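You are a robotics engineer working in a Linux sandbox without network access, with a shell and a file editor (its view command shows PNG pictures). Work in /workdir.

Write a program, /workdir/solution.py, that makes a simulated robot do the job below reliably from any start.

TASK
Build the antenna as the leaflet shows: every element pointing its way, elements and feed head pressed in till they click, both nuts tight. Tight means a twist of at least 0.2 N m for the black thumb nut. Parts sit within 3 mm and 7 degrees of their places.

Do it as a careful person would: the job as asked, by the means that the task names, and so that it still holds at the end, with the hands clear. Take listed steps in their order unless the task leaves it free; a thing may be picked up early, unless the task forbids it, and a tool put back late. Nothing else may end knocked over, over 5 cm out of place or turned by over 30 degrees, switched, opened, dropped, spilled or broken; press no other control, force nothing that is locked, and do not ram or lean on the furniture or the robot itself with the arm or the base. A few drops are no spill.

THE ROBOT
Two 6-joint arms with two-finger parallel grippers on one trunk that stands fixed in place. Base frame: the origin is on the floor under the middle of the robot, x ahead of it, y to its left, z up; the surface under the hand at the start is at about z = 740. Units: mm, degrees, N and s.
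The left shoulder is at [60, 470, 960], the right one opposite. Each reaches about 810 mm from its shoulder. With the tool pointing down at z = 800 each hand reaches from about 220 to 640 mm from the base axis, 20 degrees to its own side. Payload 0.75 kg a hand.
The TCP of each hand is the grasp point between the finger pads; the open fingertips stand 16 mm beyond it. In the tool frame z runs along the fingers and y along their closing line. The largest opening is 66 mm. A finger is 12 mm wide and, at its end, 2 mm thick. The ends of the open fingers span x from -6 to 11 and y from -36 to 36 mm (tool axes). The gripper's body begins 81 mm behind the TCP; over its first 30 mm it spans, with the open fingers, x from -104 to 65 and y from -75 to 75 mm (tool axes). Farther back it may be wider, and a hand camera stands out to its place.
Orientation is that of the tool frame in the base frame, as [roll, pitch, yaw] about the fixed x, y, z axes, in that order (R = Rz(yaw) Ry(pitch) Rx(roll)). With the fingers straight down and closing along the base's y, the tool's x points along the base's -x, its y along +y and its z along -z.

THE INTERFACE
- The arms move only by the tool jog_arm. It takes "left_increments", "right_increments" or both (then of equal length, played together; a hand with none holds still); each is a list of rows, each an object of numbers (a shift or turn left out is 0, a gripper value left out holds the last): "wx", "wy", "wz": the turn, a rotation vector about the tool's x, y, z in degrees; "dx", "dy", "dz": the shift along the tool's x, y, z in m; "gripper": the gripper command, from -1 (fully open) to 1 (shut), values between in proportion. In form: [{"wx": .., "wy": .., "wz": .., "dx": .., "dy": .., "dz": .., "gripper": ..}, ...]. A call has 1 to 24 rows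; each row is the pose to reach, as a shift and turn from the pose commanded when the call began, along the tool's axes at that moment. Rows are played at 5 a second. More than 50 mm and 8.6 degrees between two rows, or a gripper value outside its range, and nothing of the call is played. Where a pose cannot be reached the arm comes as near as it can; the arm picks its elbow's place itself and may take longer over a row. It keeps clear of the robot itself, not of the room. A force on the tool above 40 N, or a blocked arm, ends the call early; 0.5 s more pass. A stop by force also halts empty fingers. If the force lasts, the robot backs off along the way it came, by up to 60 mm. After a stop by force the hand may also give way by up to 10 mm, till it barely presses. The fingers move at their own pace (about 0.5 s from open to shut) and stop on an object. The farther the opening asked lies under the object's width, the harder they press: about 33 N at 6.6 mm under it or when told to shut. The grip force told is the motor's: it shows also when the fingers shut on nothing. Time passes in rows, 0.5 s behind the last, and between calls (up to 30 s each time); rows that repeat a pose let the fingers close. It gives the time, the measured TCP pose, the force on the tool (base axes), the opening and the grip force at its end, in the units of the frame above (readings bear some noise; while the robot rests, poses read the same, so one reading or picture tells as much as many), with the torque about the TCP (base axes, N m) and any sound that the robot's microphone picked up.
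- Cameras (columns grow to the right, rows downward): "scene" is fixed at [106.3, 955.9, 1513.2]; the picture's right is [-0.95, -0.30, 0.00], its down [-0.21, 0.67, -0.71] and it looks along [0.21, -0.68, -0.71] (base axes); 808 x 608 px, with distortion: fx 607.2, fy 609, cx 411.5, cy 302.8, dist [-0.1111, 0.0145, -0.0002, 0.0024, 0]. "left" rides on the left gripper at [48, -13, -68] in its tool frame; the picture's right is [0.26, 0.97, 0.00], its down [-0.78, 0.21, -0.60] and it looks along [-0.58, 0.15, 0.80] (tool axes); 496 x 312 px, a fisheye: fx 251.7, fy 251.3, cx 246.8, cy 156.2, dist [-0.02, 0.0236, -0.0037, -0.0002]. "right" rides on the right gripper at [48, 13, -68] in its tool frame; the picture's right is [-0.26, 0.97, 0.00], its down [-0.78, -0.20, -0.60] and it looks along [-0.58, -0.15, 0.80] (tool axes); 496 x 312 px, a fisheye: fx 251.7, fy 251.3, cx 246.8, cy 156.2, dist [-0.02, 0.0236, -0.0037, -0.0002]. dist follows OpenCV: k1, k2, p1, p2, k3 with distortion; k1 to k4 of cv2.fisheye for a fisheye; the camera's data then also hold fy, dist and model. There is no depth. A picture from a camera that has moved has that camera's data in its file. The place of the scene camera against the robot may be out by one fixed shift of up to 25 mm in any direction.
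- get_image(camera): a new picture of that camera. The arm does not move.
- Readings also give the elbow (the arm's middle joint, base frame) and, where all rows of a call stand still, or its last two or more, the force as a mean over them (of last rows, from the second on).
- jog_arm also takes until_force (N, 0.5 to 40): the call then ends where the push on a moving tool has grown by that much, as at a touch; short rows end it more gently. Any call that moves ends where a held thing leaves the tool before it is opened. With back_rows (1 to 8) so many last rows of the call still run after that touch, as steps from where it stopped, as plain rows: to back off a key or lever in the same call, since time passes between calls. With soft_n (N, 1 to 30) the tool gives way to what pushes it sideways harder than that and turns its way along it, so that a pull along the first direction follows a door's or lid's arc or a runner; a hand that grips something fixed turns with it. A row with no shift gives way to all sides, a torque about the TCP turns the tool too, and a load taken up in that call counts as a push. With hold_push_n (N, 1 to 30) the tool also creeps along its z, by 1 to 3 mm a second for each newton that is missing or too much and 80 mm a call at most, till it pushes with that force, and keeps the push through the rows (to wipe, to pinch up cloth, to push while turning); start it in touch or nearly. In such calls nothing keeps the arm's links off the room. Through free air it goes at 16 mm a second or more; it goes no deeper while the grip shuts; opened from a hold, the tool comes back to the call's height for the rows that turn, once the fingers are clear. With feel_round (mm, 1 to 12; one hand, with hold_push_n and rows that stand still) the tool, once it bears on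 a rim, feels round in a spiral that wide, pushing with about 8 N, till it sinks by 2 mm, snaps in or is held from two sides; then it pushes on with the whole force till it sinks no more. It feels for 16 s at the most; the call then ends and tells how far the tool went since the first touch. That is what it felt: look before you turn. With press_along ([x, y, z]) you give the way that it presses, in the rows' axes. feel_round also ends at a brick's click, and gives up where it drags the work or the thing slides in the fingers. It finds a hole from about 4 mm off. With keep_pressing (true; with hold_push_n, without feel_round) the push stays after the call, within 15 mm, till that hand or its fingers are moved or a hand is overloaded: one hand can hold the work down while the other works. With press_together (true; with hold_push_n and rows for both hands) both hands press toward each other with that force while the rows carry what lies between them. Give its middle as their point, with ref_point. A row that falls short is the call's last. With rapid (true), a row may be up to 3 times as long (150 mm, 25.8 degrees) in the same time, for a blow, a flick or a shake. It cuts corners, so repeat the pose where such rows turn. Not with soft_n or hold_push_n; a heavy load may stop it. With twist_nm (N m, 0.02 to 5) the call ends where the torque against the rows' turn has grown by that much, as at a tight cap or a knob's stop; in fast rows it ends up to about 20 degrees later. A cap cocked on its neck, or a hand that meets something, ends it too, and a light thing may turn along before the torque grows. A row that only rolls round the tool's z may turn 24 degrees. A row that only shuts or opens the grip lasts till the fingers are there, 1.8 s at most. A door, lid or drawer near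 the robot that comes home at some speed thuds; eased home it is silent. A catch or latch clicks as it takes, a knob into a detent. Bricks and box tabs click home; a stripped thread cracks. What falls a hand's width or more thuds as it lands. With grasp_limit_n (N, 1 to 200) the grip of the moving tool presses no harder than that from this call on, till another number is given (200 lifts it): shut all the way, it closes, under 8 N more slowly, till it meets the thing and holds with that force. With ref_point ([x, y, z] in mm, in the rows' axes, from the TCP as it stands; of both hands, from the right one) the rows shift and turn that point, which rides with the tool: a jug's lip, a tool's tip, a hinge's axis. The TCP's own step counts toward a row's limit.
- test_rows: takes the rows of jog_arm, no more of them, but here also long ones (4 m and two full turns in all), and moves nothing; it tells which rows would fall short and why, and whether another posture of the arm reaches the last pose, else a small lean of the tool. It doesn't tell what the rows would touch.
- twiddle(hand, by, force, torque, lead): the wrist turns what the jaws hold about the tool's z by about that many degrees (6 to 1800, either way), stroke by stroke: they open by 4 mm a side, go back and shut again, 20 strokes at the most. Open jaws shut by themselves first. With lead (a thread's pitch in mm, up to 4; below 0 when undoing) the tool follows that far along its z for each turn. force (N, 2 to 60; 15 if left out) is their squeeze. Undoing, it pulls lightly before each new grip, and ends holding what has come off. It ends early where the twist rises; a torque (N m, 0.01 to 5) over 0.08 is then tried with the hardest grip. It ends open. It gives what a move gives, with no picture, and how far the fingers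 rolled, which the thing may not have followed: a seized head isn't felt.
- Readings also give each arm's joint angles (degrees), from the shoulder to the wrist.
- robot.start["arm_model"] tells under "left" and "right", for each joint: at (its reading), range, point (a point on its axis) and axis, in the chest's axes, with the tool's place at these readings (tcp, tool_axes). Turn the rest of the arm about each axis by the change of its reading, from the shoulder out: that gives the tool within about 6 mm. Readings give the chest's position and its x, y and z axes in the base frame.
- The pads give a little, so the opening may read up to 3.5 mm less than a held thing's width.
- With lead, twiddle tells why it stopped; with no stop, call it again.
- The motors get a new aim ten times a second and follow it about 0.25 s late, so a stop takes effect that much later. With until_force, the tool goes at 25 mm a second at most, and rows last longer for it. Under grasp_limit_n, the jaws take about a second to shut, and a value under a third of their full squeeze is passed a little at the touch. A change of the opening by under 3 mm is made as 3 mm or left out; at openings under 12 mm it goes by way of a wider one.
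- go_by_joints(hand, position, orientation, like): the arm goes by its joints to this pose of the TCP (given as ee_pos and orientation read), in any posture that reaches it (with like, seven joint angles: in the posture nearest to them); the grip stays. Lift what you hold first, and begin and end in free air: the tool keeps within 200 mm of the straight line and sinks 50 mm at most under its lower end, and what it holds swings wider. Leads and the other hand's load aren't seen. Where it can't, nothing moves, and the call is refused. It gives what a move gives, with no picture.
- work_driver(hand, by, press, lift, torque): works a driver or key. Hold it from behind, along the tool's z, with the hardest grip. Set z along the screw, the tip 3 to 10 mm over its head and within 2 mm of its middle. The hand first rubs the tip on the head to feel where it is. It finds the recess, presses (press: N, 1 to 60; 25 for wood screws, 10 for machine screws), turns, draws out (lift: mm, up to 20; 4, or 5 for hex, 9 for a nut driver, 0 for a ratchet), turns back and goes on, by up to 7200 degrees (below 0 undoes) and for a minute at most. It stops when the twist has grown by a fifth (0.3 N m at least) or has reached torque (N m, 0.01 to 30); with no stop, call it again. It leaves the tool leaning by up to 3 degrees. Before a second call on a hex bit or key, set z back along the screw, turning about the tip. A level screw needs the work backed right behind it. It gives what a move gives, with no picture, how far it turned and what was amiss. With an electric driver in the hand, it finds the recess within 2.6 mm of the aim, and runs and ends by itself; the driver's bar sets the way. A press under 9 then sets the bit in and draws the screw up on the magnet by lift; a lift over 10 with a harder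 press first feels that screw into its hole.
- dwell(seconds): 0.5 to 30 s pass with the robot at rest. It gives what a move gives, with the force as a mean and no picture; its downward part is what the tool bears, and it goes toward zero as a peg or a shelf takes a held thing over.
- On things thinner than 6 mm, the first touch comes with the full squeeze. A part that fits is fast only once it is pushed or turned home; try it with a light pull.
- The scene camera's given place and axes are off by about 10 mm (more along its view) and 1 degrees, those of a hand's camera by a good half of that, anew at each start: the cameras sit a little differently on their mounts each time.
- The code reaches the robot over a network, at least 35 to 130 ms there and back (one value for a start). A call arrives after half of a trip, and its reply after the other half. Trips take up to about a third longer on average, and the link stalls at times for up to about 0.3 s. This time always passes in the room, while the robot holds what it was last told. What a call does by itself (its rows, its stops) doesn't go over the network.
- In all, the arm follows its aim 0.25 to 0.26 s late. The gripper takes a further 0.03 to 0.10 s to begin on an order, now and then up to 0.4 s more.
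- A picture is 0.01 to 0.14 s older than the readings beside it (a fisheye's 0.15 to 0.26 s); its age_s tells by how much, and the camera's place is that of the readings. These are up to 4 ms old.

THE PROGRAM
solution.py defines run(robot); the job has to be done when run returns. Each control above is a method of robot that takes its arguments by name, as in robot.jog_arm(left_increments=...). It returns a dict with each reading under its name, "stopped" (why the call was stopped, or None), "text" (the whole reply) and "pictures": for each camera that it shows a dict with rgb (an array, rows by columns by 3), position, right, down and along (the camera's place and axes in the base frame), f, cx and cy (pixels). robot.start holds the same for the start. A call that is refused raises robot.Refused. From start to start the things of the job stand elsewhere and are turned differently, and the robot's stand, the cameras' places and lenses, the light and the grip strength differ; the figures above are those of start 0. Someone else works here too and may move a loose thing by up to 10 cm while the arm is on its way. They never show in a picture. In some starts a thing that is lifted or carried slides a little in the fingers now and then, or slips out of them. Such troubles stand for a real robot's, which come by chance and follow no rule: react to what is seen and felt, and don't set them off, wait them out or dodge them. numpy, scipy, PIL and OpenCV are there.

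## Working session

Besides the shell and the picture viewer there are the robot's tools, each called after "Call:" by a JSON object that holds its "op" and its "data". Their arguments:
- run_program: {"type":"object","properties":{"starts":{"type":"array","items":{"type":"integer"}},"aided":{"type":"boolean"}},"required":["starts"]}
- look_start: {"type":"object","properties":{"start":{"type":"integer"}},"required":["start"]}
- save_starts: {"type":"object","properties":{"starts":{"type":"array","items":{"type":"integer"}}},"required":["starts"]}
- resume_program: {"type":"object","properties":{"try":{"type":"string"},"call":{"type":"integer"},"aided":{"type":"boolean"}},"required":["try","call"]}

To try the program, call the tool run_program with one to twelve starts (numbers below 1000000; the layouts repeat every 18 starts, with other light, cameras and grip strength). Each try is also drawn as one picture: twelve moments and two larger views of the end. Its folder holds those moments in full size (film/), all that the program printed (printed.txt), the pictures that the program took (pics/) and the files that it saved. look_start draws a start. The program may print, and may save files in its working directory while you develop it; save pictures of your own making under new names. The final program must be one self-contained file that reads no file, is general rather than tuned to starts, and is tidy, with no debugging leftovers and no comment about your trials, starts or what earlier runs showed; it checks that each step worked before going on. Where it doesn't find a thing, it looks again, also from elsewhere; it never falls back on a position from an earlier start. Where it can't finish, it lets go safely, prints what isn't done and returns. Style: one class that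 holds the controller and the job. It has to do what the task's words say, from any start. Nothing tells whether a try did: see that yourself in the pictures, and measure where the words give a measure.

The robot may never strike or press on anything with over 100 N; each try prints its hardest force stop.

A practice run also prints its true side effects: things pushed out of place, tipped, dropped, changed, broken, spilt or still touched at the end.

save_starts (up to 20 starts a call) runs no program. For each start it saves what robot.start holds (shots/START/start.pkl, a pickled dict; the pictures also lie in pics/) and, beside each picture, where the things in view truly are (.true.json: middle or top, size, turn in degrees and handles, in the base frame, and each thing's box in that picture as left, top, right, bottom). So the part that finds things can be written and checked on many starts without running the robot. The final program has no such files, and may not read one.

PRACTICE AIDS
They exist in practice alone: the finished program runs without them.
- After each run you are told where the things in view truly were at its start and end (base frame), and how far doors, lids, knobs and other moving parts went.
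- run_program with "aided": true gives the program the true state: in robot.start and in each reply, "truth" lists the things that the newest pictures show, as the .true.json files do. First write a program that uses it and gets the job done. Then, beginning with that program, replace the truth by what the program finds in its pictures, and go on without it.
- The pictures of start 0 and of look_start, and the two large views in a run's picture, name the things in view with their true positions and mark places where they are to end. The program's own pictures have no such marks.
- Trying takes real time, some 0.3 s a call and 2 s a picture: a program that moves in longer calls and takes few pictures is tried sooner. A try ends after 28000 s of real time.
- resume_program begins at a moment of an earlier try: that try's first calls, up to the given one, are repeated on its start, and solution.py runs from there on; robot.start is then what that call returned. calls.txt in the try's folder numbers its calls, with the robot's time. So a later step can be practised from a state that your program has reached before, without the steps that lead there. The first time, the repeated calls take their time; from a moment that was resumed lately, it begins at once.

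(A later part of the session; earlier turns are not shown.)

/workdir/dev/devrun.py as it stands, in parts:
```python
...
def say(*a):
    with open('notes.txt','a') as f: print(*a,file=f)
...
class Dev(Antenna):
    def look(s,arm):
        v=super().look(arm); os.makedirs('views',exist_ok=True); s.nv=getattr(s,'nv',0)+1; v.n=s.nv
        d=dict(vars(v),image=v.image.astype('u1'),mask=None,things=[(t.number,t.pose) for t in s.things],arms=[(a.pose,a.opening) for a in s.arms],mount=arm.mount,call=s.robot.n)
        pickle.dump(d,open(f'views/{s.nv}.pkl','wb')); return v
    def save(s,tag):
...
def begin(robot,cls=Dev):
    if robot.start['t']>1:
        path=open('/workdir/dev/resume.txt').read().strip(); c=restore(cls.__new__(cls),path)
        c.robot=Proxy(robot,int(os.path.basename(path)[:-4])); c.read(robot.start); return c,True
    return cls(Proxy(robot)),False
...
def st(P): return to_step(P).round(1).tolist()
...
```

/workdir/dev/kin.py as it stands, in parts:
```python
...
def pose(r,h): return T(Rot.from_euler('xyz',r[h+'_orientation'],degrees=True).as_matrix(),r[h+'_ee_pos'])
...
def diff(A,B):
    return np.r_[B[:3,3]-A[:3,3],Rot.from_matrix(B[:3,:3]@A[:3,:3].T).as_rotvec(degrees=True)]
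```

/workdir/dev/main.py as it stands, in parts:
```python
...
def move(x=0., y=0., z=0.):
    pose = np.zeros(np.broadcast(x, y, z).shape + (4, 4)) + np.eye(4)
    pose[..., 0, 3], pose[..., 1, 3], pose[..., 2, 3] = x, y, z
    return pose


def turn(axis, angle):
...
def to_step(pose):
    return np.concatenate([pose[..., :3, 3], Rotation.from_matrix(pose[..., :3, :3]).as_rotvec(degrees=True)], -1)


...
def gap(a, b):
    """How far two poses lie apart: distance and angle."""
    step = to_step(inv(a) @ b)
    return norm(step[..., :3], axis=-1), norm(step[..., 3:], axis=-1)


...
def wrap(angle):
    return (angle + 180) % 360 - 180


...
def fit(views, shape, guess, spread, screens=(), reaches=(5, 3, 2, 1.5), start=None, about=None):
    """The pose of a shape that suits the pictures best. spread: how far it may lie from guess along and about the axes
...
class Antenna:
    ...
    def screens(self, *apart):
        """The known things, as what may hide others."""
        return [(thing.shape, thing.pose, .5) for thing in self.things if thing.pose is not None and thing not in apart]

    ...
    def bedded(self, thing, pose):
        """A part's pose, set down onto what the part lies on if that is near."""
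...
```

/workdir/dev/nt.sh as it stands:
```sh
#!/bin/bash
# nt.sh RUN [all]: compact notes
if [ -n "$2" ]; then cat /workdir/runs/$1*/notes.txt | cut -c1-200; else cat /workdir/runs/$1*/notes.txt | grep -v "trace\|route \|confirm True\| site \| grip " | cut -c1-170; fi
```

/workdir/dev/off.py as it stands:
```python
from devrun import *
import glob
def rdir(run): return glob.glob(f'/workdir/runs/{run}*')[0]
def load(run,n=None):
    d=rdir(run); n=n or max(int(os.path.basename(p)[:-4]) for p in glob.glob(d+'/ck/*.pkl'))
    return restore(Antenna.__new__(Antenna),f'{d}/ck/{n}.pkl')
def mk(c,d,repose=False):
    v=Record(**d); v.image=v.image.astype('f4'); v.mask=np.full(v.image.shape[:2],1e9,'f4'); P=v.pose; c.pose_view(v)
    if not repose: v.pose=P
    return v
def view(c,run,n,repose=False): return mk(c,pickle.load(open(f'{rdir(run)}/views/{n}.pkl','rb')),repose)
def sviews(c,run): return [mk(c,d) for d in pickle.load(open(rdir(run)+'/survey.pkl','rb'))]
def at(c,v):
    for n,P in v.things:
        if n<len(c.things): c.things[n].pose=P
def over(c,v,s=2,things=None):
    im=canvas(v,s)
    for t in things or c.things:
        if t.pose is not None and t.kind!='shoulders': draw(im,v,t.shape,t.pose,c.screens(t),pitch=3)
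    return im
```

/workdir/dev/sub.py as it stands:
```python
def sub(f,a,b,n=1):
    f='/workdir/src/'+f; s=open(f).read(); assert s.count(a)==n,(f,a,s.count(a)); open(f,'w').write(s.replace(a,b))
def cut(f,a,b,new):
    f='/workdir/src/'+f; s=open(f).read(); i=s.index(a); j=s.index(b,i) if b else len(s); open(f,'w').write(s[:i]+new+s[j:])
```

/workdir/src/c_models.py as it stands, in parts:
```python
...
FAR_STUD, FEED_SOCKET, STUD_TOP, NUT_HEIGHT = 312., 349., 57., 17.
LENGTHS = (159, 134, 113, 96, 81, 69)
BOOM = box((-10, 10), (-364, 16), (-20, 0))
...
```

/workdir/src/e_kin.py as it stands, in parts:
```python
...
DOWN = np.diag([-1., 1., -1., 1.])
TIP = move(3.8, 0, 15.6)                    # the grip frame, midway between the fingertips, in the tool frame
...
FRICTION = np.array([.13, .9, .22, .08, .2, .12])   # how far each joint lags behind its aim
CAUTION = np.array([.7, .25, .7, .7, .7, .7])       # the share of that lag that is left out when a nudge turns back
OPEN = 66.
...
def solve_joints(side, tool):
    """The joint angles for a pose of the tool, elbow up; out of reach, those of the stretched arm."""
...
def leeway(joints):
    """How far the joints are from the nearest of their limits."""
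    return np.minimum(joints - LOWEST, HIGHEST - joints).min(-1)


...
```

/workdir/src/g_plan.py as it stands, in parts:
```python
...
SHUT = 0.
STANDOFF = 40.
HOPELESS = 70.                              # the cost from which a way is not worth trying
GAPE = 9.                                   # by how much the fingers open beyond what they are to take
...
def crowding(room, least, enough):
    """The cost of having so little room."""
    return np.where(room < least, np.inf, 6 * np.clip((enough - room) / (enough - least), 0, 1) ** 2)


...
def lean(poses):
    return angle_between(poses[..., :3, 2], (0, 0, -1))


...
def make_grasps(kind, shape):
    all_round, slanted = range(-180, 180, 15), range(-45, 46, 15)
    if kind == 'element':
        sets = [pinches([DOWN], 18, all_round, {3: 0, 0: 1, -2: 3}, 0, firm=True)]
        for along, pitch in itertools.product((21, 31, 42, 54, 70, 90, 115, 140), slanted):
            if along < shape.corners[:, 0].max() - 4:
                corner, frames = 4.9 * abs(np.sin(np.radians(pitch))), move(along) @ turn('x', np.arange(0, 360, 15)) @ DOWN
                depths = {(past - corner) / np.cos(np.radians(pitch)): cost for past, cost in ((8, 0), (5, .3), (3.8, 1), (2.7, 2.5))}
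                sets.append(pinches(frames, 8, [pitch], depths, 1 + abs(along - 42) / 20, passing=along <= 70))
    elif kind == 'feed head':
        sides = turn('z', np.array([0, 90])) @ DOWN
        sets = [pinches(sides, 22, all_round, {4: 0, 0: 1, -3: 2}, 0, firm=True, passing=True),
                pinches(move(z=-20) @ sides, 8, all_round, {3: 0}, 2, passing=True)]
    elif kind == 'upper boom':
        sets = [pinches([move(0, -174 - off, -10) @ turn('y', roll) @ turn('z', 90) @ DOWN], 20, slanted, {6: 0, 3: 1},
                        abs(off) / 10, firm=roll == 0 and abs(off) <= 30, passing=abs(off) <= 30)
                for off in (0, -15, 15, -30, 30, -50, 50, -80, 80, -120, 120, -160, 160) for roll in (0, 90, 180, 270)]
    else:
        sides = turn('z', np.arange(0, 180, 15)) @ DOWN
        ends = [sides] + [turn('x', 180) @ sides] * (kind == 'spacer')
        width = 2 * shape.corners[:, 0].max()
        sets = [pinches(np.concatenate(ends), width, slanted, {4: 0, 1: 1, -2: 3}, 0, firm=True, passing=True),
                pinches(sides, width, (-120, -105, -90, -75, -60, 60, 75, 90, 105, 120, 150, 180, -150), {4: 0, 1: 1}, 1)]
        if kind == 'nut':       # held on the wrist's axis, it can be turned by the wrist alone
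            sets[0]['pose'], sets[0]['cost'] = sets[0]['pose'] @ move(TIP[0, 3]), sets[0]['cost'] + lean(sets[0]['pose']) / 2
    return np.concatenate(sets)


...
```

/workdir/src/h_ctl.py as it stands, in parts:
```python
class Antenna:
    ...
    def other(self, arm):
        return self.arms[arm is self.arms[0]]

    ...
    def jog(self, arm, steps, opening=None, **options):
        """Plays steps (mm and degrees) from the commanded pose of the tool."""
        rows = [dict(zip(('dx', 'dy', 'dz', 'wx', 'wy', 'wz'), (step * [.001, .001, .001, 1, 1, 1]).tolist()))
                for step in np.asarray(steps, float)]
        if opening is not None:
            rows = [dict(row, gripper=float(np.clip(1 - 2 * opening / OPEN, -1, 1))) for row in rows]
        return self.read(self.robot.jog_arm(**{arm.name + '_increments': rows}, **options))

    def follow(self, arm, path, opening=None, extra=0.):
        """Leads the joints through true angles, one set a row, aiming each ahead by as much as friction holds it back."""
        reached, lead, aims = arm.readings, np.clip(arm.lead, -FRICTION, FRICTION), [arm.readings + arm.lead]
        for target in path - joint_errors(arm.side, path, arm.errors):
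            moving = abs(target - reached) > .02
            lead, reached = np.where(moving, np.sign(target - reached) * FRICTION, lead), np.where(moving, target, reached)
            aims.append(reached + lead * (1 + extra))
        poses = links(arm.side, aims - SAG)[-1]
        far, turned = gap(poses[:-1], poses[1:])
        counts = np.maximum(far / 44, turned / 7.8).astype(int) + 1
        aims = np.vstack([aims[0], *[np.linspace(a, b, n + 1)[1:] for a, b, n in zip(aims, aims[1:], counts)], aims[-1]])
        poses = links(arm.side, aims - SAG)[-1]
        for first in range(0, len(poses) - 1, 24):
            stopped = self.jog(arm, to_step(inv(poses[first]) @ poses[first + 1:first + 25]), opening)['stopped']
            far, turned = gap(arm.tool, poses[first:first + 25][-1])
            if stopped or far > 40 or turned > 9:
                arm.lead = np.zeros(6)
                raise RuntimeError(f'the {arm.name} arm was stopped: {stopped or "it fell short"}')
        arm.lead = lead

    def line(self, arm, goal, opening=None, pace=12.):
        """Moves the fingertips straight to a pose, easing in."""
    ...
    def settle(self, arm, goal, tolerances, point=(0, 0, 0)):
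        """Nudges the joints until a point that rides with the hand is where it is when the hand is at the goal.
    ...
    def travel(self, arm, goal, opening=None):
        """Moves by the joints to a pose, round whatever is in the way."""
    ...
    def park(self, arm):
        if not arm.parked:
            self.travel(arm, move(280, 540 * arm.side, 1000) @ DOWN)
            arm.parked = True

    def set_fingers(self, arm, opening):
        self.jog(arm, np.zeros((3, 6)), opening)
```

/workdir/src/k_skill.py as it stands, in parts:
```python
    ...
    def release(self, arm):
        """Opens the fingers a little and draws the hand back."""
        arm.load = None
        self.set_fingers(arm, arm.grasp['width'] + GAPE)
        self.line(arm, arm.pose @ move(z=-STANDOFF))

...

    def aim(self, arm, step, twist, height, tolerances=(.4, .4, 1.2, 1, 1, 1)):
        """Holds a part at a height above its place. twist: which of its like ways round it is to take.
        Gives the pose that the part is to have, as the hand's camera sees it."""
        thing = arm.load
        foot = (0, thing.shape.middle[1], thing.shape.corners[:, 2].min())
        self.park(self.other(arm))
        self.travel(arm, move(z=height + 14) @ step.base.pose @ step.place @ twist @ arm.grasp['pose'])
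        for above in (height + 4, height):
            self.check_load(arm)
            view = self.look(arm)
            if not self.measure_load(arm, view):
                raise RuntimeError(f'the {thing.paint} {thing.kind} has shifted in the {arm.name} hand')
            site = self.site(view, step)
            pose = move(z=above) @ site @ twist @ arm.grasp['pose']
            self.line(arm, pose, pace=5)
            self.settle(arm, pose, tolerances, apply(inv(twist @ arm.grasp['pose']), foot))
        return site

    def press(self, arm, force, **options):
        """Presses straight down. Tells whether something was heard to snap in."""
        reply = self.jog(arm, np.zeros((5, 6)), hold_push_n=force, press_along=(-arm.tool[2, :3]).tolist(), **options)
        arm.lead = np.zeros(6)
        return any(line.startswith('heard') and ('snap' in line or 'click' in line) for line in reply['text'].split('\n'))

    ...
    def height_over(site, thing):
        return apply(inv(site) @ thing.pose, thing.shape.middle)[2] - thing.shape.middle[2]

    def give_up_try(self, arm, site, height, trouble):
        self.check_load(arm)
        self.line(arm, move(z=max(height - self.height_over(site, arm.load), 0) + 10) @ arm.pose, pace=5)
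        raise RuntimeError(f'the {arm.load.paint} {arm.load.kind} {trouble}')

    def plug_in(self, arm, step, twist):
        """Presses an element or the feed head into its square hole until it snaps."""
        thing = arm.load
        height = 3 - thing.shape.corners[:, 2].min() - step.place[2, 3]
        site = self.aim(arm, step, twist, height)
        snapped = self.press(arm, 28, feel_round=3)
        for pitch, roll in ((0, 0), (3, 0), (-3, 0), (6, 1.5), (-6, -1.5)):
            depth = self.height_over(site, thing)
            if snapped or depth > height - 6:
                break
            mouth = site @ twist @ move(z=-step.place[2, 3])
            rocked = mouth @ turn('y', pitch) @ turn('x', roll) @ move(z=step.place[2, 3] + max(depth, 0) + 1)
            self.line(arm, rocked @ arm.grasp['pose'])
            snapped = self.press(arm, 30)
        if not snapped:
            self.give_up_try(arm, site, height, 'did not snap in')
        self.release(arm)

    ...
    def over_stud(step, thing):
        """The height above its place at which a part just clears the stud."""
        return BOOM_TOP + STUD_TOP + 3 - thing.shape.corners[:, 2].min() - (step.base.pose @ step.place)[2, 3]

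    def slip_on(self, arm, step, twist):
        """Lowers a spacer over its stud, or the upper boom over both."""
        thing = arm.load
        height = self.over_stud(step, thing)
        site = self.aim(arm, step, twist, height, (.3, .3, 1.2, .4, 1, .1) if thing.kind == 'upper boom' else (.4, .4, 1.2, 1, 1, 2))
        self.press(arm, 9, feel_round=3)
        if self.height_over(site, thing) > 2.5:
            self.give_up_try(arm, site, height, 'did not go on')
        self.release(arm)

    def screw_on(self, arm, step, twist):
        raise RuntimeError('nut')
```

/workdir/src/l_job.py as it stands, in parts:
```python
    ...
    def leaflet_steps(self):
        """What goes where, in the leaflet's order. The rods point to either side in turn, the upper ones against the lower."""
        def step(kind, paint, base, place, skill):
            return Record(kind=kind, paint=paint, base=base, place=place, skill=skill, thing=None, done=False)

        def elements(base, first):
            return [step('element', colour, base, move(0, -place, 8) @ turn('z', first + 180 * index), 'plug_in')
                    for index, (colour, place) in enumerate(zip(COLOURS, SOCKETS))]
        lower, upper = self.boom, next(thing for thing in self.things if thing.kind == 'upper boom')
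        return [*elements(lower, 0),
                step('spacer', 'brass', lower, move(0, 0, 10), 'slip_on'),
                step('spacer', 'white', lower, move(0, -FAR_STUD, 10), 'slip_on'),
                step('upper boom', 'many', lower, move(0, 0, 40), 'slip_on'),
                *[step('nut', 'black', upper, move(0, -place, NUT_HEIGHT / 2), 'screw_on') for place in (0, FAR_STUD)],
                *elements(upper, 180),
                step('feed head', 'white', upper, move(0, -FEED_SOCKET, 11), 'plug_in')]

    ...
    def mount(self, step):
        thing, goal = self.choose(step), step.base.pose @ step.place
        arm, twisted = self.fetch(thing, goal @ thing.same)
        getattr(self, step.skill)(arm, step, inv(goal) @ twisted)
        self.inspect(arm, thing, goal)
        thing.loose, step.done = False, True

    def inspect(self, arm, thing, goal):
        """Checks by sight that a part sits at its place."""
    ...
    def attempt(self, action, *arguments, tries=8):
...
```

```bash
cd /workdir/dev; python3 - <<'E'
from sub import *
sub('e_kin.py',"CAUTION = np.array([.7, .25, .7, .7, .7, .7])","CAUTION = np.array([.8, .25, .8, .8, .8, .8])")
sub('h_ctl.py','''    def follow(self, arm, path, opening=None, extra=0.):
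        """Leads the joints through true angles, one set a row, aiming each ahead by as much as friction holds it back."""
''','''    def follow(self, arm, path, opening=None, extra=0., **until):
        """Leads the joints through true angles, one set a row, aiming each ahead by as much as friction holds it back.
        until: what is to end the move early. Tells whether that came about."""
''')
sub('h_ctl.py','''poses[first + 1:first + 25]), opening)['stopped']
            far, turned = gap(arm.tool, poses[first:first + 25][-1])
            if stopped or far > 40 or turned > 9:
                arm.lead = np.zeros(6)
                raise RuntimeError(f'the {arm.name} arm was stopped: {stopped or "it fell short"}')
        arm.lead = lead
''','''poses[first + 1:first + 25]), opening, **until)['stopped']
            far, turned = gap(arm.tool, poses[first:first + 25][-1])
            if stopped or far > 40 or turned > 9:
                arm.lead = np.zeros(6)
                if stopped and until:
                    return True
                raise RuntimeError(f'the {arm.name} arm was stopped: {stopped or "it fell short"}')
        arm.lead = lead
        return False
''')
sub('k_skill.py',"def aim(self, arm, step, twist, height, tolerances=(.4, .4, 1.2, 1, 1, 1)):","def aim(self, arm, step, twist, height, tolerances=(.5, .5, 2.2, 1.2, 1.2, 1.2)):")
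sub('k_skill.py','''        reply = self.jog(arm, np.zeros((5, 6)), hold_push_n''','''        self.line(arm, move(z=-1) @ arm.pose)
        reply = self.jog(arm, np.zeros((5, 6)), hold_push_n''')
sub('k_skill.py',"height = 3 - thing.shape.corners","height = HOVER - thing.shape.corners")
sub('k_skill.py',"STUD_TOP + 3 - thing","STUD_TOP + HOVER - thing")
sub('g_plan.py',"STANDOFF = 40.\n","STANDOFF, HOVER = 40., 4.5\n")
cut('k_skill.py','    def slip_on(',None,'''    def slip_on(self, arm, step, twist):
        """Lowers a spacer or a nut over its stud, or the upper boom over both."""
        thing = arm.load
        height = self.over_stud(step, thing)
        site = self.aim(arm, step, twist, height, (.5, .5, 2, .4, 1, .15) if thing.kind == 'upper boom' else (.5, .5, 2.2, 1.2, 1.2, 3))
        for _ in range(4):
            self.press(arm, 9, feel_round=3)
            left = self.height_over(site, thing)
            if left < step.proud + 2.5:
                return self.release(arm)
            self.line(arm, move(z=left + 1.5) @ site @ twist @ arm.grasp['pose'])
        self.give_up_try(arm, site, height, 'did not go on')

    def stroke(self, seat):
        """The arm that can turn a nut farthest in one stroke, and the poses of its hand along that stroke, a row apart."""
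        options = []
        for arm, tilt in itertools.product(self.arms, range(-32, 33, 8)):
            poses = (seat @ turn('z', -np.arange(0, 540, 7.5)) @ move(z=2.5 + abs(tilt) / 15) @ DOWN
                     @ turn('y', tilt) @ move(z=5))
            joints = solve_joints(arm.side, poses @ inv(TIP))
            for first, count in itertools.product(range(48), range(6, 25, 2)):
                some = joints[first:first + count]
                if leeway(some).min() > 3 and abs(np.diff(some, axis=0)).max() < 20:
                    options.append((abs(tilt) / 4 - count + 2 * crowding(leeway(some).min(), 3, 15), arm, poses[first:first + count]))
        if not options:
            raise RuntimeError('neither hand can turn the nut')
        return min(options, key=lambda option: option[0])[1:]
''')
sub('l_job.py',"skill=skill, thing=None, done=False)","skill=skill, thing=None, done=False,\n                          proud=THREAD * (kind == 'nut'))")
sub('l_job.py',"NUT_HEIGHT / 2), 'screw_on')","NUT_HEIGHT / 2), 'slip_on')")
sub('l_job.py',"""        self.inspect(arm, thing, goal)
        thing.loose, step.done = False, True""","""        self.inspect(arm, thing, move(z=step.proud) @ goal)
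        thing.loose, step.thing, step.done = False, thing, True""")
sub('c_models.py',"LENGTHS =","THREAD = 6.                                  # how high a nut stands before it is screwed down\nLENGTHS =")
sub('g_plan.py',"""        if kind == 'nut':       # held on the wrist's axis, it can be turned by the wrist alone
            sets[0]['pose'], sets[0]['cost'] = sets[0]['pose'] @ move(TIP[0, 3]), sets[0]['cost'] + lean(sets[0]['pose']) / 2
""","")
E
python3 build.py; cat > t5.py <<'E'
from devrun import *
def nut(c):
    r=c.robot.get_image(camera='scene'); return [(x['centre'],x['yaw'],x['tilt']) for x in r.get('truth',[]) if 'nut' in x['name']]
def tighten(s,step):
    thing,seat=step.thing,step.base.pose@step.place
    arm,poses=s.stroke(seat); path=solve_joints(arm.side,poses@inv(TIP)); say('stroke',arm.name,len(poses),lean(poses[0]).round(),path[0].round(),path[-1].round())
    s.park(s.other(arm)); s.travel(arm,poses[0]@move(z=-STANDOFF),44); v=s.look(arm)
    s.line(arm,poses[0]); stops=0
    for k in range(30):
        s.settle(arm,poses[0],[1,1,1.5,2,2,4])
        v=s.look(arm); r=fit([v],thing.shape,thing.pose,[1,1,2,1,1,1],s.screens(thing),(4,2,1.5)); thing.pose=r.pose
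        s.jog(arm,np.zeros((3,6)),SHUT,grasp_limit_n=20); w=arm.opening; m0=s.reply[arm.name+'_moment']; f=s.reply[arm.name+'_finger_force']; P0=arm.pose
        st_=s.follow(arm,path[1:],twist_nm=.3)
        turned=wrap(to_step(P0@inv(arm.pose))[5])
        say(k,'h',st(inv(seat)@thing.pose)[:3],'sc %.2f'%r.score,'w',w,arm.opening,f,'turned %.0f'%turned,st_,m0,s.reply[arm.name+'_moment'],s.reply[arm.name+'_contact_force'],'off',(arm.pose-poses[-1])[:3,3].round(1),nut(s))
        s.set_fingers(arm,42)
        i=gap(poses,arm.pose)[1].argmin(); s.follow(arm,path[i::-1])
        stops=stops+1 if st_ else 0
        if stops>2: break
    s.jog(arm,np.zeros((1,6)),42,grasp_limit_n=200)
    s.line(arm,arm.pose@move(z=-STANDOFF))
def run(robot):
    c,resumed=begin(robot)
    try:
        if not hasattr(c,'steps') or not hasattr(c.steps[0],'proud'):
            c.steps=c.leaflet_steps()
            for t in c.things:
                if t.loose and t.pose is not None: t.pose=c.bedded(t,t.pose)
        for i,step in enumerate(c.steps[6:11]):
            if not step.done: c.attempt(c.mount,step,tries=3); c.save(f'step {i} {step.paint} {step.kind}')
            if step.kind=='nut': tighten(c,step)
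        for a in c.arms: c.park(a)
    except Exception: say(traceback.format_exc())
E
sed -i 's/t6/t5/' ../solution.py; cat resume.txt; cat build.py
```

```text
/workdir/runs/013_start0/ck/190.pkl
import glob
src=''.join(open(f).read() for f in sorted(glob.glob('/workdir/src/[a-z]_*.py')))
open('/workdir/dev/main.py','w').write(src)
```

Call:
{"op": "resume_program", "data": {"try": "013_start0", "call": 190, "aided": true}}

```text
start 0: the program ran to its end; ended at 1600 s after 673 calls; force stops 0; side effects: none; picture: runs/026_start0/film.png
truly, at the start (base frame, mm): upper boom middle [268.0, 174.0, 758.0], turned -90.0 degrees; red antenna element middle [568.0, 428.0, 747.0], turned 74.0 degrees; red antenna element middle [595.0, -278.0, 747.0], turned -4.0 degrees; orange antenna element middle [579.0, 236.0, 747.0], turned 180.0 degrees; orange antenna element middle [404.0, -77.0, 761.0], turned 89.0 degrees; yellow antenna element middle [206.0, 367.0, 747.0], turned -98.0 degrees; yellow antenna element middle [494.0, 118.0, 752.0], turned -75.0 degrees; green antenna element middle [369.0, 593.0, 747.0], turned -87.0 degrees; green antenna element middle [431.0, -7.0, 747.0], turned -158.0 degrees; blue antenna element middle [543.0, 315.0, 747.0], turned 141.0 degrees; blue antenna element middle [315.0, -173.0, 747.0], turned -91.0 degrees; purple antenna element middle [248.0, 598.0, 748.0], turned -170.0 degrees; purple antenna element middle [589.0, 21.0, 748.0], turned -87.0 degrees; brass spacer middle [258.0, 646.0, 750.0], turned -179.0 degrees; white spacer middle [352.0, 327.0, 750.0], turned 5.0 degrees; black thumb nut middle [260.0, -161.0, 756.0], turned 130.0 degrees
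truly, at the end (base frame, mm): upper boom middle [450.0, 190.0, 840.0], turned -90.0 degrees; red antenna element middle [568.0, 428.0, 747.0], turned 74.0 degrees; red antenna element middle [595.0, -278.0, 747.0], turned -4.0 degrees; orange antenna element middle [579.0, 236.0, 747.0], turned 180.0 degrees; orange antenna element middle [404.0, -77.0, 761.0], turned 89.0 degrees; yellow antenna element middle [206.0, 367.0, 747.0], turned -98.0 degrees; yellow antenna element middle [494.0, 119.0, 751.0], turned -75.0 degrees; green antenna element middle [369.0, 593.0, 747.0], turned -87.0 degrees; green antenna element middle [431.0, -7.0, 747.0], turned -158.0 degrees; blue antenna element middle [543.0, 315.0, 747.0], turned 141.0 degrees; blue antenna element middle [315.0, -173.0, 747.0], turned -91.0 degrees; purple antenna element middle [247.0, 598.0, 748.0], turned -170.0 degrees; purple antenna element middle [589.0, 21.0, 748.0], turned -87.0 degrees; brass spacer middle [450.0, 364.0, 820.0], turned 81.0 degrees; white spacer middle [450.0, 52.0, 820.0], turned 139.0 degrees; black thumb nut middle [450.0, 364.0, 858.0], turned 135.0 degrees
```

```bash
cd /workdir; dev/nt.sh 026 a | grep -v "trace\|route \|confirm True\| site \| grip "
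```

```text
  v61 load True [0.1, -0.0, -0.2, 0.2, -0.1, -0.0] sc 0.76/46 n1
  v62 load True [0.2, 0.2, -0.1, 1.1, -1.1, -0.0] sc 0.78/46 n1
   #215 jog_arm hold_p=9 feel_r=3 the left went: [-3.4, -0.3, -12.2] | stopped in row 5 (left hand): sank
   press [0.2, -0.3, 61.6, -0.1, 0.1, -104.9] -> [-1.1, -0.5, 40.8, 0.9, -0.6, -104.0] False 18.3
   #218 jog_arm hold_p=9 feel_r=3 the left went: [0.1, -0.6, -40.2] | stopped in row 5 (left hand): sank
   press [-1.3, 0.3, 41.0, 0.1, -0.0, -104.9] -> [-0.9, -0.1, 0.6, 0.6, -0.1, -104.7] False 18.3
  v63 inspect [-0.8, 0.1, 0.1, 0.0, -0.2, -0.0] sc 0.95/20
== ck 223 step 0 brass spacer t=402 real=79 cpu=4 view=63
  v66 load True [-0.3, -0.0, -0.8, -0.0, -0.3, -0.0] sc 0.91/52 n1
  v67 load True [0.1, -0.0, -0.2, 0.0, 0.1, -0.0] sc 0.91/52 n1
   #250 jog_arm hold_p=9 feel_r=3 the left went: [-0.9, -0.1, -40.3] | stopped in row 5 (left hand): sank
   press [0.5, 0.5, 61.6, -0.1, -0.0, 135.0] -> [-0.0, 0.1, 0.1, -0.6, 0.3, 134.2] False 18.2
  v68 inspect [0.2, 0.0, 0.1, 0.0, 0.1, 0.0] sc 0.89/19
== ck 255 step 1 white spacer t=456 real=136 cpu=5 view=68
  v69 confirm False [1.8, 0.6, 6.6, 0.5, 13.5, -0.1] head 5.2 flat 0.93/255 free 0.92 last 0.94/254
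  v72 load True [1.9, 0.3, 0.2, 0.1, -0.1, -0.6] sc 0.71/471 n1
   settle True 10 [ 0.1  0.3 -1.8] [-0.1, -0.4, -0.1]
  v73 load True [0.1, -0.0, -0.1, -0.0, 0.2, -0.0] sc 0.72/471 n1
   #296 jog_arm hold_p=9 feel_r=3 the left went: [-0.5, -0.2, -26.1] | stopped in row 5 (left hand): sank
   press [0.1, 0.2, 41.9, -0.0, 0.5, 0.0] -> [0.9, -0.2, 0.3, 0.0, 0.0, 0.0] False 19.5
  v74 inspect [-0.2, 0.0, 0.1, 0.2, -0.2, 0.2] sc 0.74/396
== ck 301 step 2 many upper boom t=520 real=198 cpu=6 view=74
  v77 load True [0.1, -0.5, -1.3, -1.0, 0.2, 0.0] sc 0.71/66 n1
  v78 load True [-0.0, 0.6, -1.5, -0.0, 0.0, -0.0] sc 0.73/65 n1
   #332 jog_arm hold_p=9 feel_r=3 the left went: [-2.2, -1.0, -6.6] | stopped in row 5 (left hand): sank
   press [-0.1, -0.4, 20.2, -0.3, 0.5, -0.4] -> [-0.1, 0.4, 6.8, -0.7, -0.0, 0.7] False 23.9
  v79 inspect [0.1, -0.5, 0.1, -0.2, -0.0, 0.0] sc 0.71/60
== ck 337 step 3 black nut t=579 real=258 cpu=9 view=79
stroke left 24 0.0 [ -15.   17.  105.    0.   58. -150.] [-15.  18. 103.   0.  59.  22.]
   #345 jog_arm grasp_=20 
   #346 jog_arm twist_=0.3 
   #347 jog_arm twist_=0.3 
0 h [-0.0, 0.1, 6.4] sc 0.67 w 24.5 23.9 19.5 turned 173 False [0.08, 0.09, 0.0] [-0.05, 0.16, 0.07] [10.7, -1.9, -5.0] off [ 1.3 -1.2 -1.7] [([450.0, 364.0, 864.0], -38.0, 0)]
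   #354 jog_arm grasp_=20 
   #355 jog_arm twist_=0.3 
   #356 jog_arm twist_=0.3 
1 h [-0.1, 0.0, 6.0] sc 0.67 w 24.6 24.5 17.0 turned 173 False [-0.13, 0.01, 0.01] [-0.05, 0.16, 0.06] [4.0, -1.0, 0.0] off [-0.6  0.2  1.3] [([450.0, 364.0, 863.0], 149.0, 0)]
   #364 jog_arm grasp_=20 
   #365 jog_arm twist_=0.3 
   #366 jog_arm twist_=0.3 
2 h [-0.2, -0.2, 5.4] sc 0.65 w 25.1 25.1 18.1 turned 173 False [0.12, 0.21, -0.01] [0.12, 0.21, 0.0] [5.3, -0.3, 0.0] off [-0.1 -0.  -0.4] [([450.0, 364.0, 863.0], -24.0, 0)]
   #373 jog_arm grasp_=20 
   #374 jog_arm twist_=0.3 
   #375 jog_arm twist_=0.3 
3 h [0.0, 0.1, 5.0] sc 0.66 w 25.1 25.1 19.2 turned 173 False [-0.02, 0.27, -0.01] [-0.03, 0.26, 0.08] [8.1, -0.9, -0.2] off [ 0.3 -0.5 -0.4] [([450.0, 364.0, 863.0], 165.0, 0)]
   #383 jog_arm grasp_=20 
   #384 jog_arm twist_=0.3 
   #385 jog_arm twist_=0.3 
4 h [-0.1, 0.1, 4.6] sc 0.64 w 24.2 24.2 18.3 turned 173 False [-0.11, 0.18, -0.03] [-0.06, 0.22, 0.07] [7.1, -0.4, 0.6] off [-0.2 -0.1 -0.2] [([450.0, 364.0, 862.0], -3.0, 0)]
   #392 jog_arm grasp_=20 
   #393 jog_arm twist_=0.3 
   #394 jog_arm twist_=0.3 
5 h [-0.1, 0.0, 4.0] sc 0.68 w 24.4 24.4 17.1 turned 174 False [-0.03, 0.07, 0.03] [0.18, 0.12, 0.05] [7.1, -1.5, -0.9] off [-0.  -0.3 -0.3] [([450.0, 364.0, 862.0], -178.0, 0)]
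   #402 jog_arm grasp_=20 
   #403 jog_arm twist_=0.3 
   #404 jog_arm twist_=0.3 
6 h [-0.0, -0.4, 3.7] sc 0.66 w 24.9 24.9 17.3 turned 172 False [0.11, 0.26, -0.02] [-0.01, 0.13, 0.03] [6.2, -2.0, 0.1] off [ 0.6 -0.7 -0.3] [([450.0, 364.0, 861.0], 11.0, 0)]
   #411 jog_arm grasp_=20 
   #412 jog_arm twist_=0.3 
   #413 jog_arm twist_=0.3 
7 h [0.0, -0.1, 3.1] sc 0.61 w 25.1 25.1 18.7 turned 173 False [0.04, 0.28, -0.03] [0.03, 0.17, 0.03] [5.6, -2.1, -0.1] off [-0.9  0.8 -0.1] [([450.0, 364.0, 861.0], -163.0, 0)]
   #421 jog_arm grasp_=20 
   #422 jog_arm twist_=0.3 
   #423 jog_arm twist_=0.3 
8 h [-0.2, -0.2, 2.6] sc 0.67 w 24.8 24.6 17.6 turned 173 False [0.06, 0.24, -0.03] [-0.05, 0.23, 0.04] [7.0, -1.3, 0.0] off [ 0.3 -0.5 -0.1] [([450.0, 364.0, 860.0], 26.0, 0)]
   #430 jog_arm grasp_=20 
   #431 jog_arm twist_=0.3 
   #432 jog_arm twist_=0.3 
9 h [0.0, 0.0, 2.1] sc 0.66 w 24.1 24.1 18.4 turned 172 False [0.14, 0.19, 0.0] [0.05, 0.11, 0.07] [5.0, -1.8, 0.5] off [-0.5  0.1 -0.8] [([450.0, 364.0, 860.0], -146.0, 0)]
   #439 jog_arm grasp_=20 
   #440 jog_arm twist_=0.3 
   #441 jog_arm twist_=0.3 
10 h [0.0, -0.1, 1.7] sc 0.63 w 24.6 24.6 17.4 turned 173 False [0.05, 0.31, 0.01] [0.07, 0.03, 0.05] [2.2, -2.0, -0.3] off [-0.8  0.3  0.6] [([450.0, 364.0, 859.0], 41.0, 0)]
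   #450 jog_arm grasp_=20 
   #451 jog_arm twist_=0.3 
   #452 jog_arm twist_=0.3 
11 h [-0.1, -0.0, 1.3] sc 0.64 w 25.1 25.1 16.9 turned 173 False [-0.08, 0.23, 0.01] [0.0, 0.24, 0.05] [6.7, -2.8, -0.4] off [-0.4  0.2  0.2] [([450.0, 364.0, 859.0], -132.0, 0)]
   #459 jog_arm grasp_=20 
   #460 jog_arm twist_=0.3 stopped in row 16 (left hand): the torque grew by the amount asked
12 h [-0.1, -0.1, 0.7] sc 0.64 w 25.1 24.4 17.8 turned 106 True [0.1, 0.02, -0.02] [-0.07, -0.16, -0.24] [-1.8, 0.3, 1.4] off [-0.7 -0.  -0.3] [([450.0, 364.0, 858.0], 138.0, 0)]
   #467 jog_arm grasp_=20 
   #468 jog_arm twist_=0.3 stopped in row 19 (left hand): the held thing left the tool
13 h [0.0, -0.2, 0.5] sc 0.61 w 24.2 0.0 18.0 turned 128 True [-0.06, 0.38, 0.01] [-0.03, -0.02, 0.04] [-0.4, -0.8, -2.3] off [19.   3.1  3.7] [([450.0, 364.0, 858.0], 137.0, 0)]
   #476 jog_arm grasp_=20 
   #477 jog_arm twist_=0.3 stopped in row 3 (left hand): the torque grew by the amount asked
14 h [-0.1, -0.1, 0.5] sc 0.62 w 24.2 24.4 17.6 turned 3 True [0.01, 0.35, -0.07] [0.0, -0.04, -0.11] [-1.6, 1.1, -1.0] off [-0.3  0.2  1. ] [([450.0, 364.0, 858.0], 135.0, 0)]
   #481 jog_arm grasp_=200 
  v98 load True [-0.3, 0.1, 0.1, -0.1, -0.1, 0.0] sc 0.70/69 n1
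  v99 load True [-0.0, 0.0, 0.1, 0.2, 0.2, 0.0] sc 0.71/69 n1
   #521 jog_arm hold_p=9 feel_r=3 the right went: [-1.8, -1.4, -6.4] | stopped in row 5 (right hand): sank
   press [0.3, -0.3, 21.7, 0.2, -0.2, 119.6] -> [0.2, -0.3, 6.5, 0.0, -2.1, 119.6] False 24.8
  v100 inspect [-1.0, 0.3, 0.3, 0.1, -0.0, 0.0] sc 0.59/61
== ck 526 step 4 black nut t=918 real=560 cpu=12 view=100
stroke left 24 0.0 [-47.  53.  41.   0.  86. -47.] [-47.  51.  44.   0.  84. 125.]
   #538 jog_arm grasp_=20 
   #539 jog_arm twist_=0.3 
   #540 jog_arm twist_=0.3 
0 h [-0.7, 0.2, 5.5] sc 0.69 w 24.9 24.9 19.5 turned 173 False [-0.13, -0.12, 0.0] [-0.15, -0.13, 0.01] [-0.4, -1.3, -1.7] off [ 1.4 -2.7  6.1] [([450.0, 364.0, 858.0], 135.0, 0)]
   #542 jog_arm heard: thud
   #551 jog_arm grasp_=20 
   #552 jog_arm twist_=0.3 
   #553 jog_arm twist_=0.3 
1 h [-0.4, 0.4, 6.1] sc 0.04 w 5.5 5.5 20.0 turned 172 False [-0.15, -0.26, -0.01] [0.0, 0.13, 0.15] [2.5, -5.3, 0.2] off [-3.5 -0.3 -0.7] [([450.0, 364.0, 858.0], 135.0, 0)]
   #560 jog_arm grasp_=20 
   #561 jog_arm twist_=0.3 
   #562 jog_arm twist_=0.3 
2 h [-0.1, 0.6, 6.8] sc 0.05 w 5.5 5.5 18.8 turned 172 False [-0.17, -0.16, 0.02] [0.19, 0.16, 0.15] [4.5, -9.8, 0.9] off [-4.1 -0.5 -0.3] [([450.0, 364.0, 858.0], 135.0, 0)]
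   #571 jog_arm grasp_=20 
   #572 jog_arm twist_=0.3 
   #573 jog_arm twist_=0.3 
3 h [0.0, 0.7, 6.9] sc 0.03 w 5.5 5.3 20.1 turned 172 False [-0.22, -0.11, 0.0] [0.09, -0.02, 0.22] [-7.9, 4.1, -0.4] off [-6.1 -0.9  0.7] [([450.0, 364.0, 858.0], 135.0, 0)]
   #581 jog_arm grasp_=20 
   #582 jog_arm twist_=0.3 
   #583 jog_arm twist_=0.3 
4 h [0.0, 1.0, 7.2] sc 0.03 w 5.5 5.5 19.9 turned 173 False [-0.1, -0.33, 0.02] [0.32, 0.17, 0.17] [0.6, -2.9, 3.5] off [-5.6 -0.8  2. ] [([450.0, 364.0, 858.0], 135.0, 0)]
   #592 jog_arm grasp_=20 
   #593 jog_arm twist_=0.3 
5 h [0.2, 0.6, 7.1] sc 0.04 w 5.5 5.5 19.4 turned 172 False [-0.18, -0.38, -0.03] [-0.08, -0.06, 0.21] [-4.3, 1.5, -0.1] off [-4.4 -0.7 -0.6] [([450.0, 364.0, 858.0], 135.0, 0)]
   #601 jog_arm grasp_=20 
   #602 jog_arm twist_=0.3 
   #603 jog_arm twist_=0.3 
6 h [0.5, 0.2, 7.4] sc 0.05 w 5.5 5.5 20.3 turned 172 False [0.16, 0.1, 0.02] [0.09, -0.04, 0.13] [0.4, -3.8, 0.3] off [-3.6 -0.2 -1.2] [([450.0, 364.0, 858.0], 135.0, 0)]
   #611 jog_arm grasp_=20 
   #612 jog_arm twist_=0.3 
   #613 jog_arm twist_=0.3 
7 h [0.3, 0.1, 7.1] sc 0.04 w 5.5 5.5 20.0 turned 173 False [0.04, -0.06, -0.03] [0.23, 0.16, 0.13] [4.6, -8.3, 2.4] off [-2.6 -0.2  1.1] [([450.0, 364.0, 858.0], 135.0, 0)]
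   #624 jog_arm grasp_=20 
   #625 jog_arm twist_=0.3 
   #626 jog_arm twist_=0.3 
8 h [0.3, 0.2, 7.4] sc 0.03 w 5.5 5.5 19.8 turned 172 False [0.09, 0.17, -0.02] [0.07, 0.09, 0.1] [3.5, -5.8, 0.8] off [-2.9 -0.3 -0.8] [([450.0, 364.0, 858.0], 135.0, 0)]
   #633 jog_arm grasp_=20 
   #634 jog_arm twist_=0.3 
   #635 jog_arm twist_=0.3 
9 h [0.0, 0.2, 7.3] sc 0.05 w 5.5 5.5 20.2 turned 173 False [-0.14, -0.04, 0.03] [0.2, 0.09, 0.2] [1.1, -3.5, 0.5] off [-4.8 -0.6  2. ] [([450.0, 364.0, 858.0], 135.0, 0)]
   #645 jog_arm grasp_=20 
   #646 jog_arm twist_=0.3 
   #647 jog_arm twist_=0.3 
10 h [-0.0, 0.1, 6.9] sc 0.04 w 5.5 5.5 20.2 turned 172 False [0.13, 0.05, 0.03] [0.01, 0.0, 0.13] [-7.6, 6.1, -1.2] off [-5.  -0.5  2.3] [([450.0, 364.0, 858.0], 135.0, 0)]
   #654 jog_arm grasp_=20 
   #655 jog_arm twist_=0.3 
   #656 jog_arm twist_=0.3 
11 h [0.2, -0.3, 7.0] sc 0.03 w 5.5 5.5 19.6 turned 172 False [0.21, 0.27, 0.01] [0.19, 0.15, 0.19] [2.9, -6.1, 2.4] off [-4.6 -0.6 -0.7] [([450.0, 364.0, 858.0], 135.0, 0)]
   #663 jog_arm grasp_=20 
   #664 jog_arm twist_=0.3 
   #665 jog_arm twist_=0.3 
12 h [0.3, -0.1, 7.2] sc 0.03 w 5.5 5.5 20.0 turned 173 False [0.26, -0.07, 0.04] [0.19, 0.11, 0.09] [6.7, -9.7, -0.1] off [-2.2 -0.  -0.4] [([450.0, 364.0, 858.0], 135.0, 0)]
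   #672 jog_arm grasp_=20 
   #673 jog_arm twist_=0.3 
   #674 jog_arm twist_=0.3 
13 h [0.6, -0.2, 7.4] sc 0.05 w 5.5 5.5 20.0 turned 172 False [0.11, 0.16, 0.04] [0.1, 0.18, 0.14] [3.0, -6.9, -0.2] off [-4.  -0.5 -0.5] [([450.0, 364.0, 858.0], 135.0, 0)]
   #683 jog_arm grasp_=20 
   #684 jog_arm twist_=0.3 
   #685 jog_arm twist_=0.3 
14 h [0.6, -0.1, 7.5] sc 0.05 w 5.5 5.5 20.2 turned 172 False [-0.22, -0.18, -0.01] [0.1, 0.18, 0.17] [3.2, -7.5, 2.1] off [-4.  -0.4 -1.4] [([450.0, 364.0, 858.0], 135.0, 0)]
   #694 jog_arm grasp_=20 
   #695 jog_arm twist_=0.3 
   #696 jog_arm twist_=0.3 
15 h [0.4, -0.3, 7.3] sc 0.03 w 5.5 5.5 19.5 turned 172 False [0.2, 0.26, 0.0] [-0.09, -0.14, 0.13] [-6.3, 2.7, -3.1] off [-4.4 -0.4 -0.5] [([450.0, 364.0, 858.0], 135.0, 0)]
   #703 jog_arm grasp_=20 
   #704 jog_arm twist_=0.3 
   #705 jog_arm twist_=0.3 
16 h [0.6, -0.3, 7.6] sc 0.03 w 5.5 5.5 19.0 turned 172 False [-0.05, -0.22, -0.03] [0.28, 0.15, 0.15] [0.8, -4.4, 3.0] off [-4.9 -0.5  0.8] [([450.0, 364.0, 858.0], 135.0, 0)]
   #712 jog_arm grasp_=20 
   #713 jog_arm twist_=0.3 
   #714 jog_arm twist_=0.3 
17 h [0.7, -0.6, 7.3] sc 0.03 w 5.5 5.5 20.1 turned 173 False [-0.18, 0.0, 0.0] [-0.05, -0.09, 0.15] [-0.7, -2.1, 0.2] off [-3.7 -0.5 -0. ] [([450.0, 364.0, 858.0], 135.0, 0)]
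   #721 jog_arm grasp_=20 
   #722 jog_arm twist_=0.3 
   #723 jog_arm twist_=0.3 
18 h [0.6, -0.8, 6.9] sc 0.02 w 5.5 5.5 19.6 turned 172 False [0.03, 0.15, -0.01] [0.22, 0.15, 0.14] [5.6, -8.7, 0.5] off [-1.9 -0.   1.5] [([450.0, 364.0, 858.0], 135.0, 0)]
   #731 jog_arm grasp_=20 
   #732 jog_arm twist_=0.3 
   #733 jog_arm twist_=0.3 
19 h [0.4, -0.9, 6.5] sc 0.03 w 5.5 5.5 19.8 turned 172 False [0.06, 0.02, -0.01] [0.17, 0.18, 0.14] [5.3, -8.1, 0.3] off [-3.9 -0.1 -0.5] [([450.0, 364.0, 858.0], 135.0, 0)]
   #741 jog_arm grasp_=20 
   #742 jog_arm twist_=0.3 
   #743 jog_arm twist_=0.3 
20 h [0.2, -0.6, 6.2] sc 0.03 w 5.5 5.5 19.7 turned 173 False [-0.08, -0.33, 0.01] [0.09, 0.05, 0.16] [3.7, -8.1, 0.0] off [-3.2 -0.4  0.6] [([450.0, 364.0, 858.0], 135.0, 0)]
   #752 jog_arm grasp_=20 
   #753 jog_arm twist_=0.3 
   #754 jog_arm twist_=0.3 
21 h [0.1, -0.3, 6.5] sc 0.03 w 5.5 5.5 19.9 turned 172 False [0.21, 0.12, -0.01] [0.19, 0.11, 0.1] [4.3, -8.4, 2.4] off [-3.  -0.2  0.1] [([450.0, 364.0, 858.0], 135.0, 0)]
   #766 jog_arm grasp_=20 
   #767 jog_arm twist_=0.3 
22 h [-0.1, 0.3, 6.2] sc 0.05 w 5.5 5.5 18.1 turned 171 False [-0.1, -0.41, 0.02] [0.09, 0.06, 0.11] [13.5, -15.6, 0.4] off [ 0.9  0.4 -1.7] [([450.0, 364.0, 858.0], 135.0, 0)]
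   #780 jog_arm grasp_=20 
   #781 jog_arm twist_=0.3 
   #782 jog_arm twist_=0.3 
23 h [0.3, 0.2, 6.9] sc 0.05 w 5.5 5.5 20.0 turned 172 False [0.05, 0.02, 0.03] [0.0, -0.05, 0.13] [-8.6, 6.9, 0.6] off [-5.  -0.6  2.4] [([450.0, 364.0, 858.0], 135.0, 0)]
   #792 jog_arm grasp_=20 
   #793 jog_arm twist_=0.3 
   #794 jog_arm twist_=0.3 
24 h [0.2, 0.2, 6.5] sc 0.05 w 5.5 5.5 19.9 turned 172 False [-0.05, -0.1, -0.02] [0.17, 0.09, 0.22] [-2.4, -1.1, 2.5] off [-5.9 -0.9  3.6] [([450.0, 364.0, 858.0], 135.0, 0)]
   #804 jog_arm grasp_=20 
   #805 jog_arm twist_=0.3 
   #806 jog_arm twist_=0.3 
25 h [-0.0, 0.6, 6.7] sc 0.04 w 5.5 5.3 20.0 turned 172 False [-0.1, -0.18, -0.01] [0.19, 0.29, 0.16] [0.1, -4.7, 0.9] off [-6.5 -0.9  1.5] [([450.0, 364.0, 858.0], 135.0, 0)]
   #815 jog_arm grasp_=20 
   #816 jog_arm twist_=0.3 
26 h [0.1, 0.6, 6.7] sc 0.03 w 5.5 5.5 20.1 turned 172 False [-0.01, -0.3, 0.0] [0.11, 0.13, 0.12] [2.7, -7.1, -0.2] off [-3.6 -0.5 -0.4] [([450.0, 364.0, 858.0], 135.0, 0)]
   #828 jog_arm grasp_=20 
   #829 jog_arm twist_=0.3 
   #830 jog_arm twist_=0.3 
27 h [0.0, 0.3, 6.0] sc 0.05 w 5.5 5.2 19.8 turned 173 False [0.09, 0.03, 0.01] [0.32, 0.2, 0.17] [-1.3, -2.7, 5.5] off [-6.8 -0.8  1.7] [([450.0, 364.0, 858.0], 135.0, 0)]
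   #839 jog_arm grasp_=20 
   #840 jog_arm twist_=0.3 
28 h [0.4, -0.3, 6.0] sc 0.04 w 5.5 5.0 20.0 turned 172 False [0.04, 0.22, 0.02] [0.14, 0.0, 0.19] [-4.1, 1.1, 2.0] off [-6.6 -0.9  1.3] [([450.0, 364.0, 858.0], 135.0, 0)]
   #853 jog_arm grasp_=20 
   #854 jog_arm twist_=0.3 
   #855 jog_arm twist_=0.3 
29 h [0.2, 0.0, 6.1] sc 0.04 w 5.5 5.5 19.8 turned 172 False [0.16, 0.16, 0.01] [0.2, 0.09, 0.15] [3.4, -6.0, 0.1] off [-4.  -0.5 -0.8] [([450.0, 364.0, 858.0], 135.0, 0)]
   #860 jog_arm grasp_=200 
```

```bash
cd /workdir/dev; cat sv.py; python3 sv.py 026_start0 99 100 101 102 103; grep -n "^ *53[0-9]\|^ *54[0-3]" ../runs/026_start0/calls.txt | cut -c1-150 | head -20
```

```text
from off import *
def shown(run,ns,cols=2,s=1.4,ck=None,rows=312):
    c=load(ck or run); ims=[]
    for n in ns:
        v=view(c,run,n); at(c,v); im=over(c,v,s)[:int(rows*s)]; cv2.putText(im,str(n),(5,20),0,.7,(255,255,0),2); ims.append(im)
    mont(ims,cols)
if __name__=='__main__': shown(sys.argv[1],list(map(int,sys.argv[2:])))
530:530 931.7 s jog_arm
531:531 932.9 s dwell
532:532 933.0 s get_image
533:533 934.5 s jog_arm
534:534 935.5 s jog_arm
535:535 936.6 s jog_arm
536:536 937.7 s dwell
537:537 937.8 s get_image
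538:538 939.7 s jog_arm
539:539 945.2 s jog_arm
540:540 946.0 s jog_arm
541:541 946.2 s get_image
542:542 947.6 s jog_arm
543:543 953.1 s jog_arm
```

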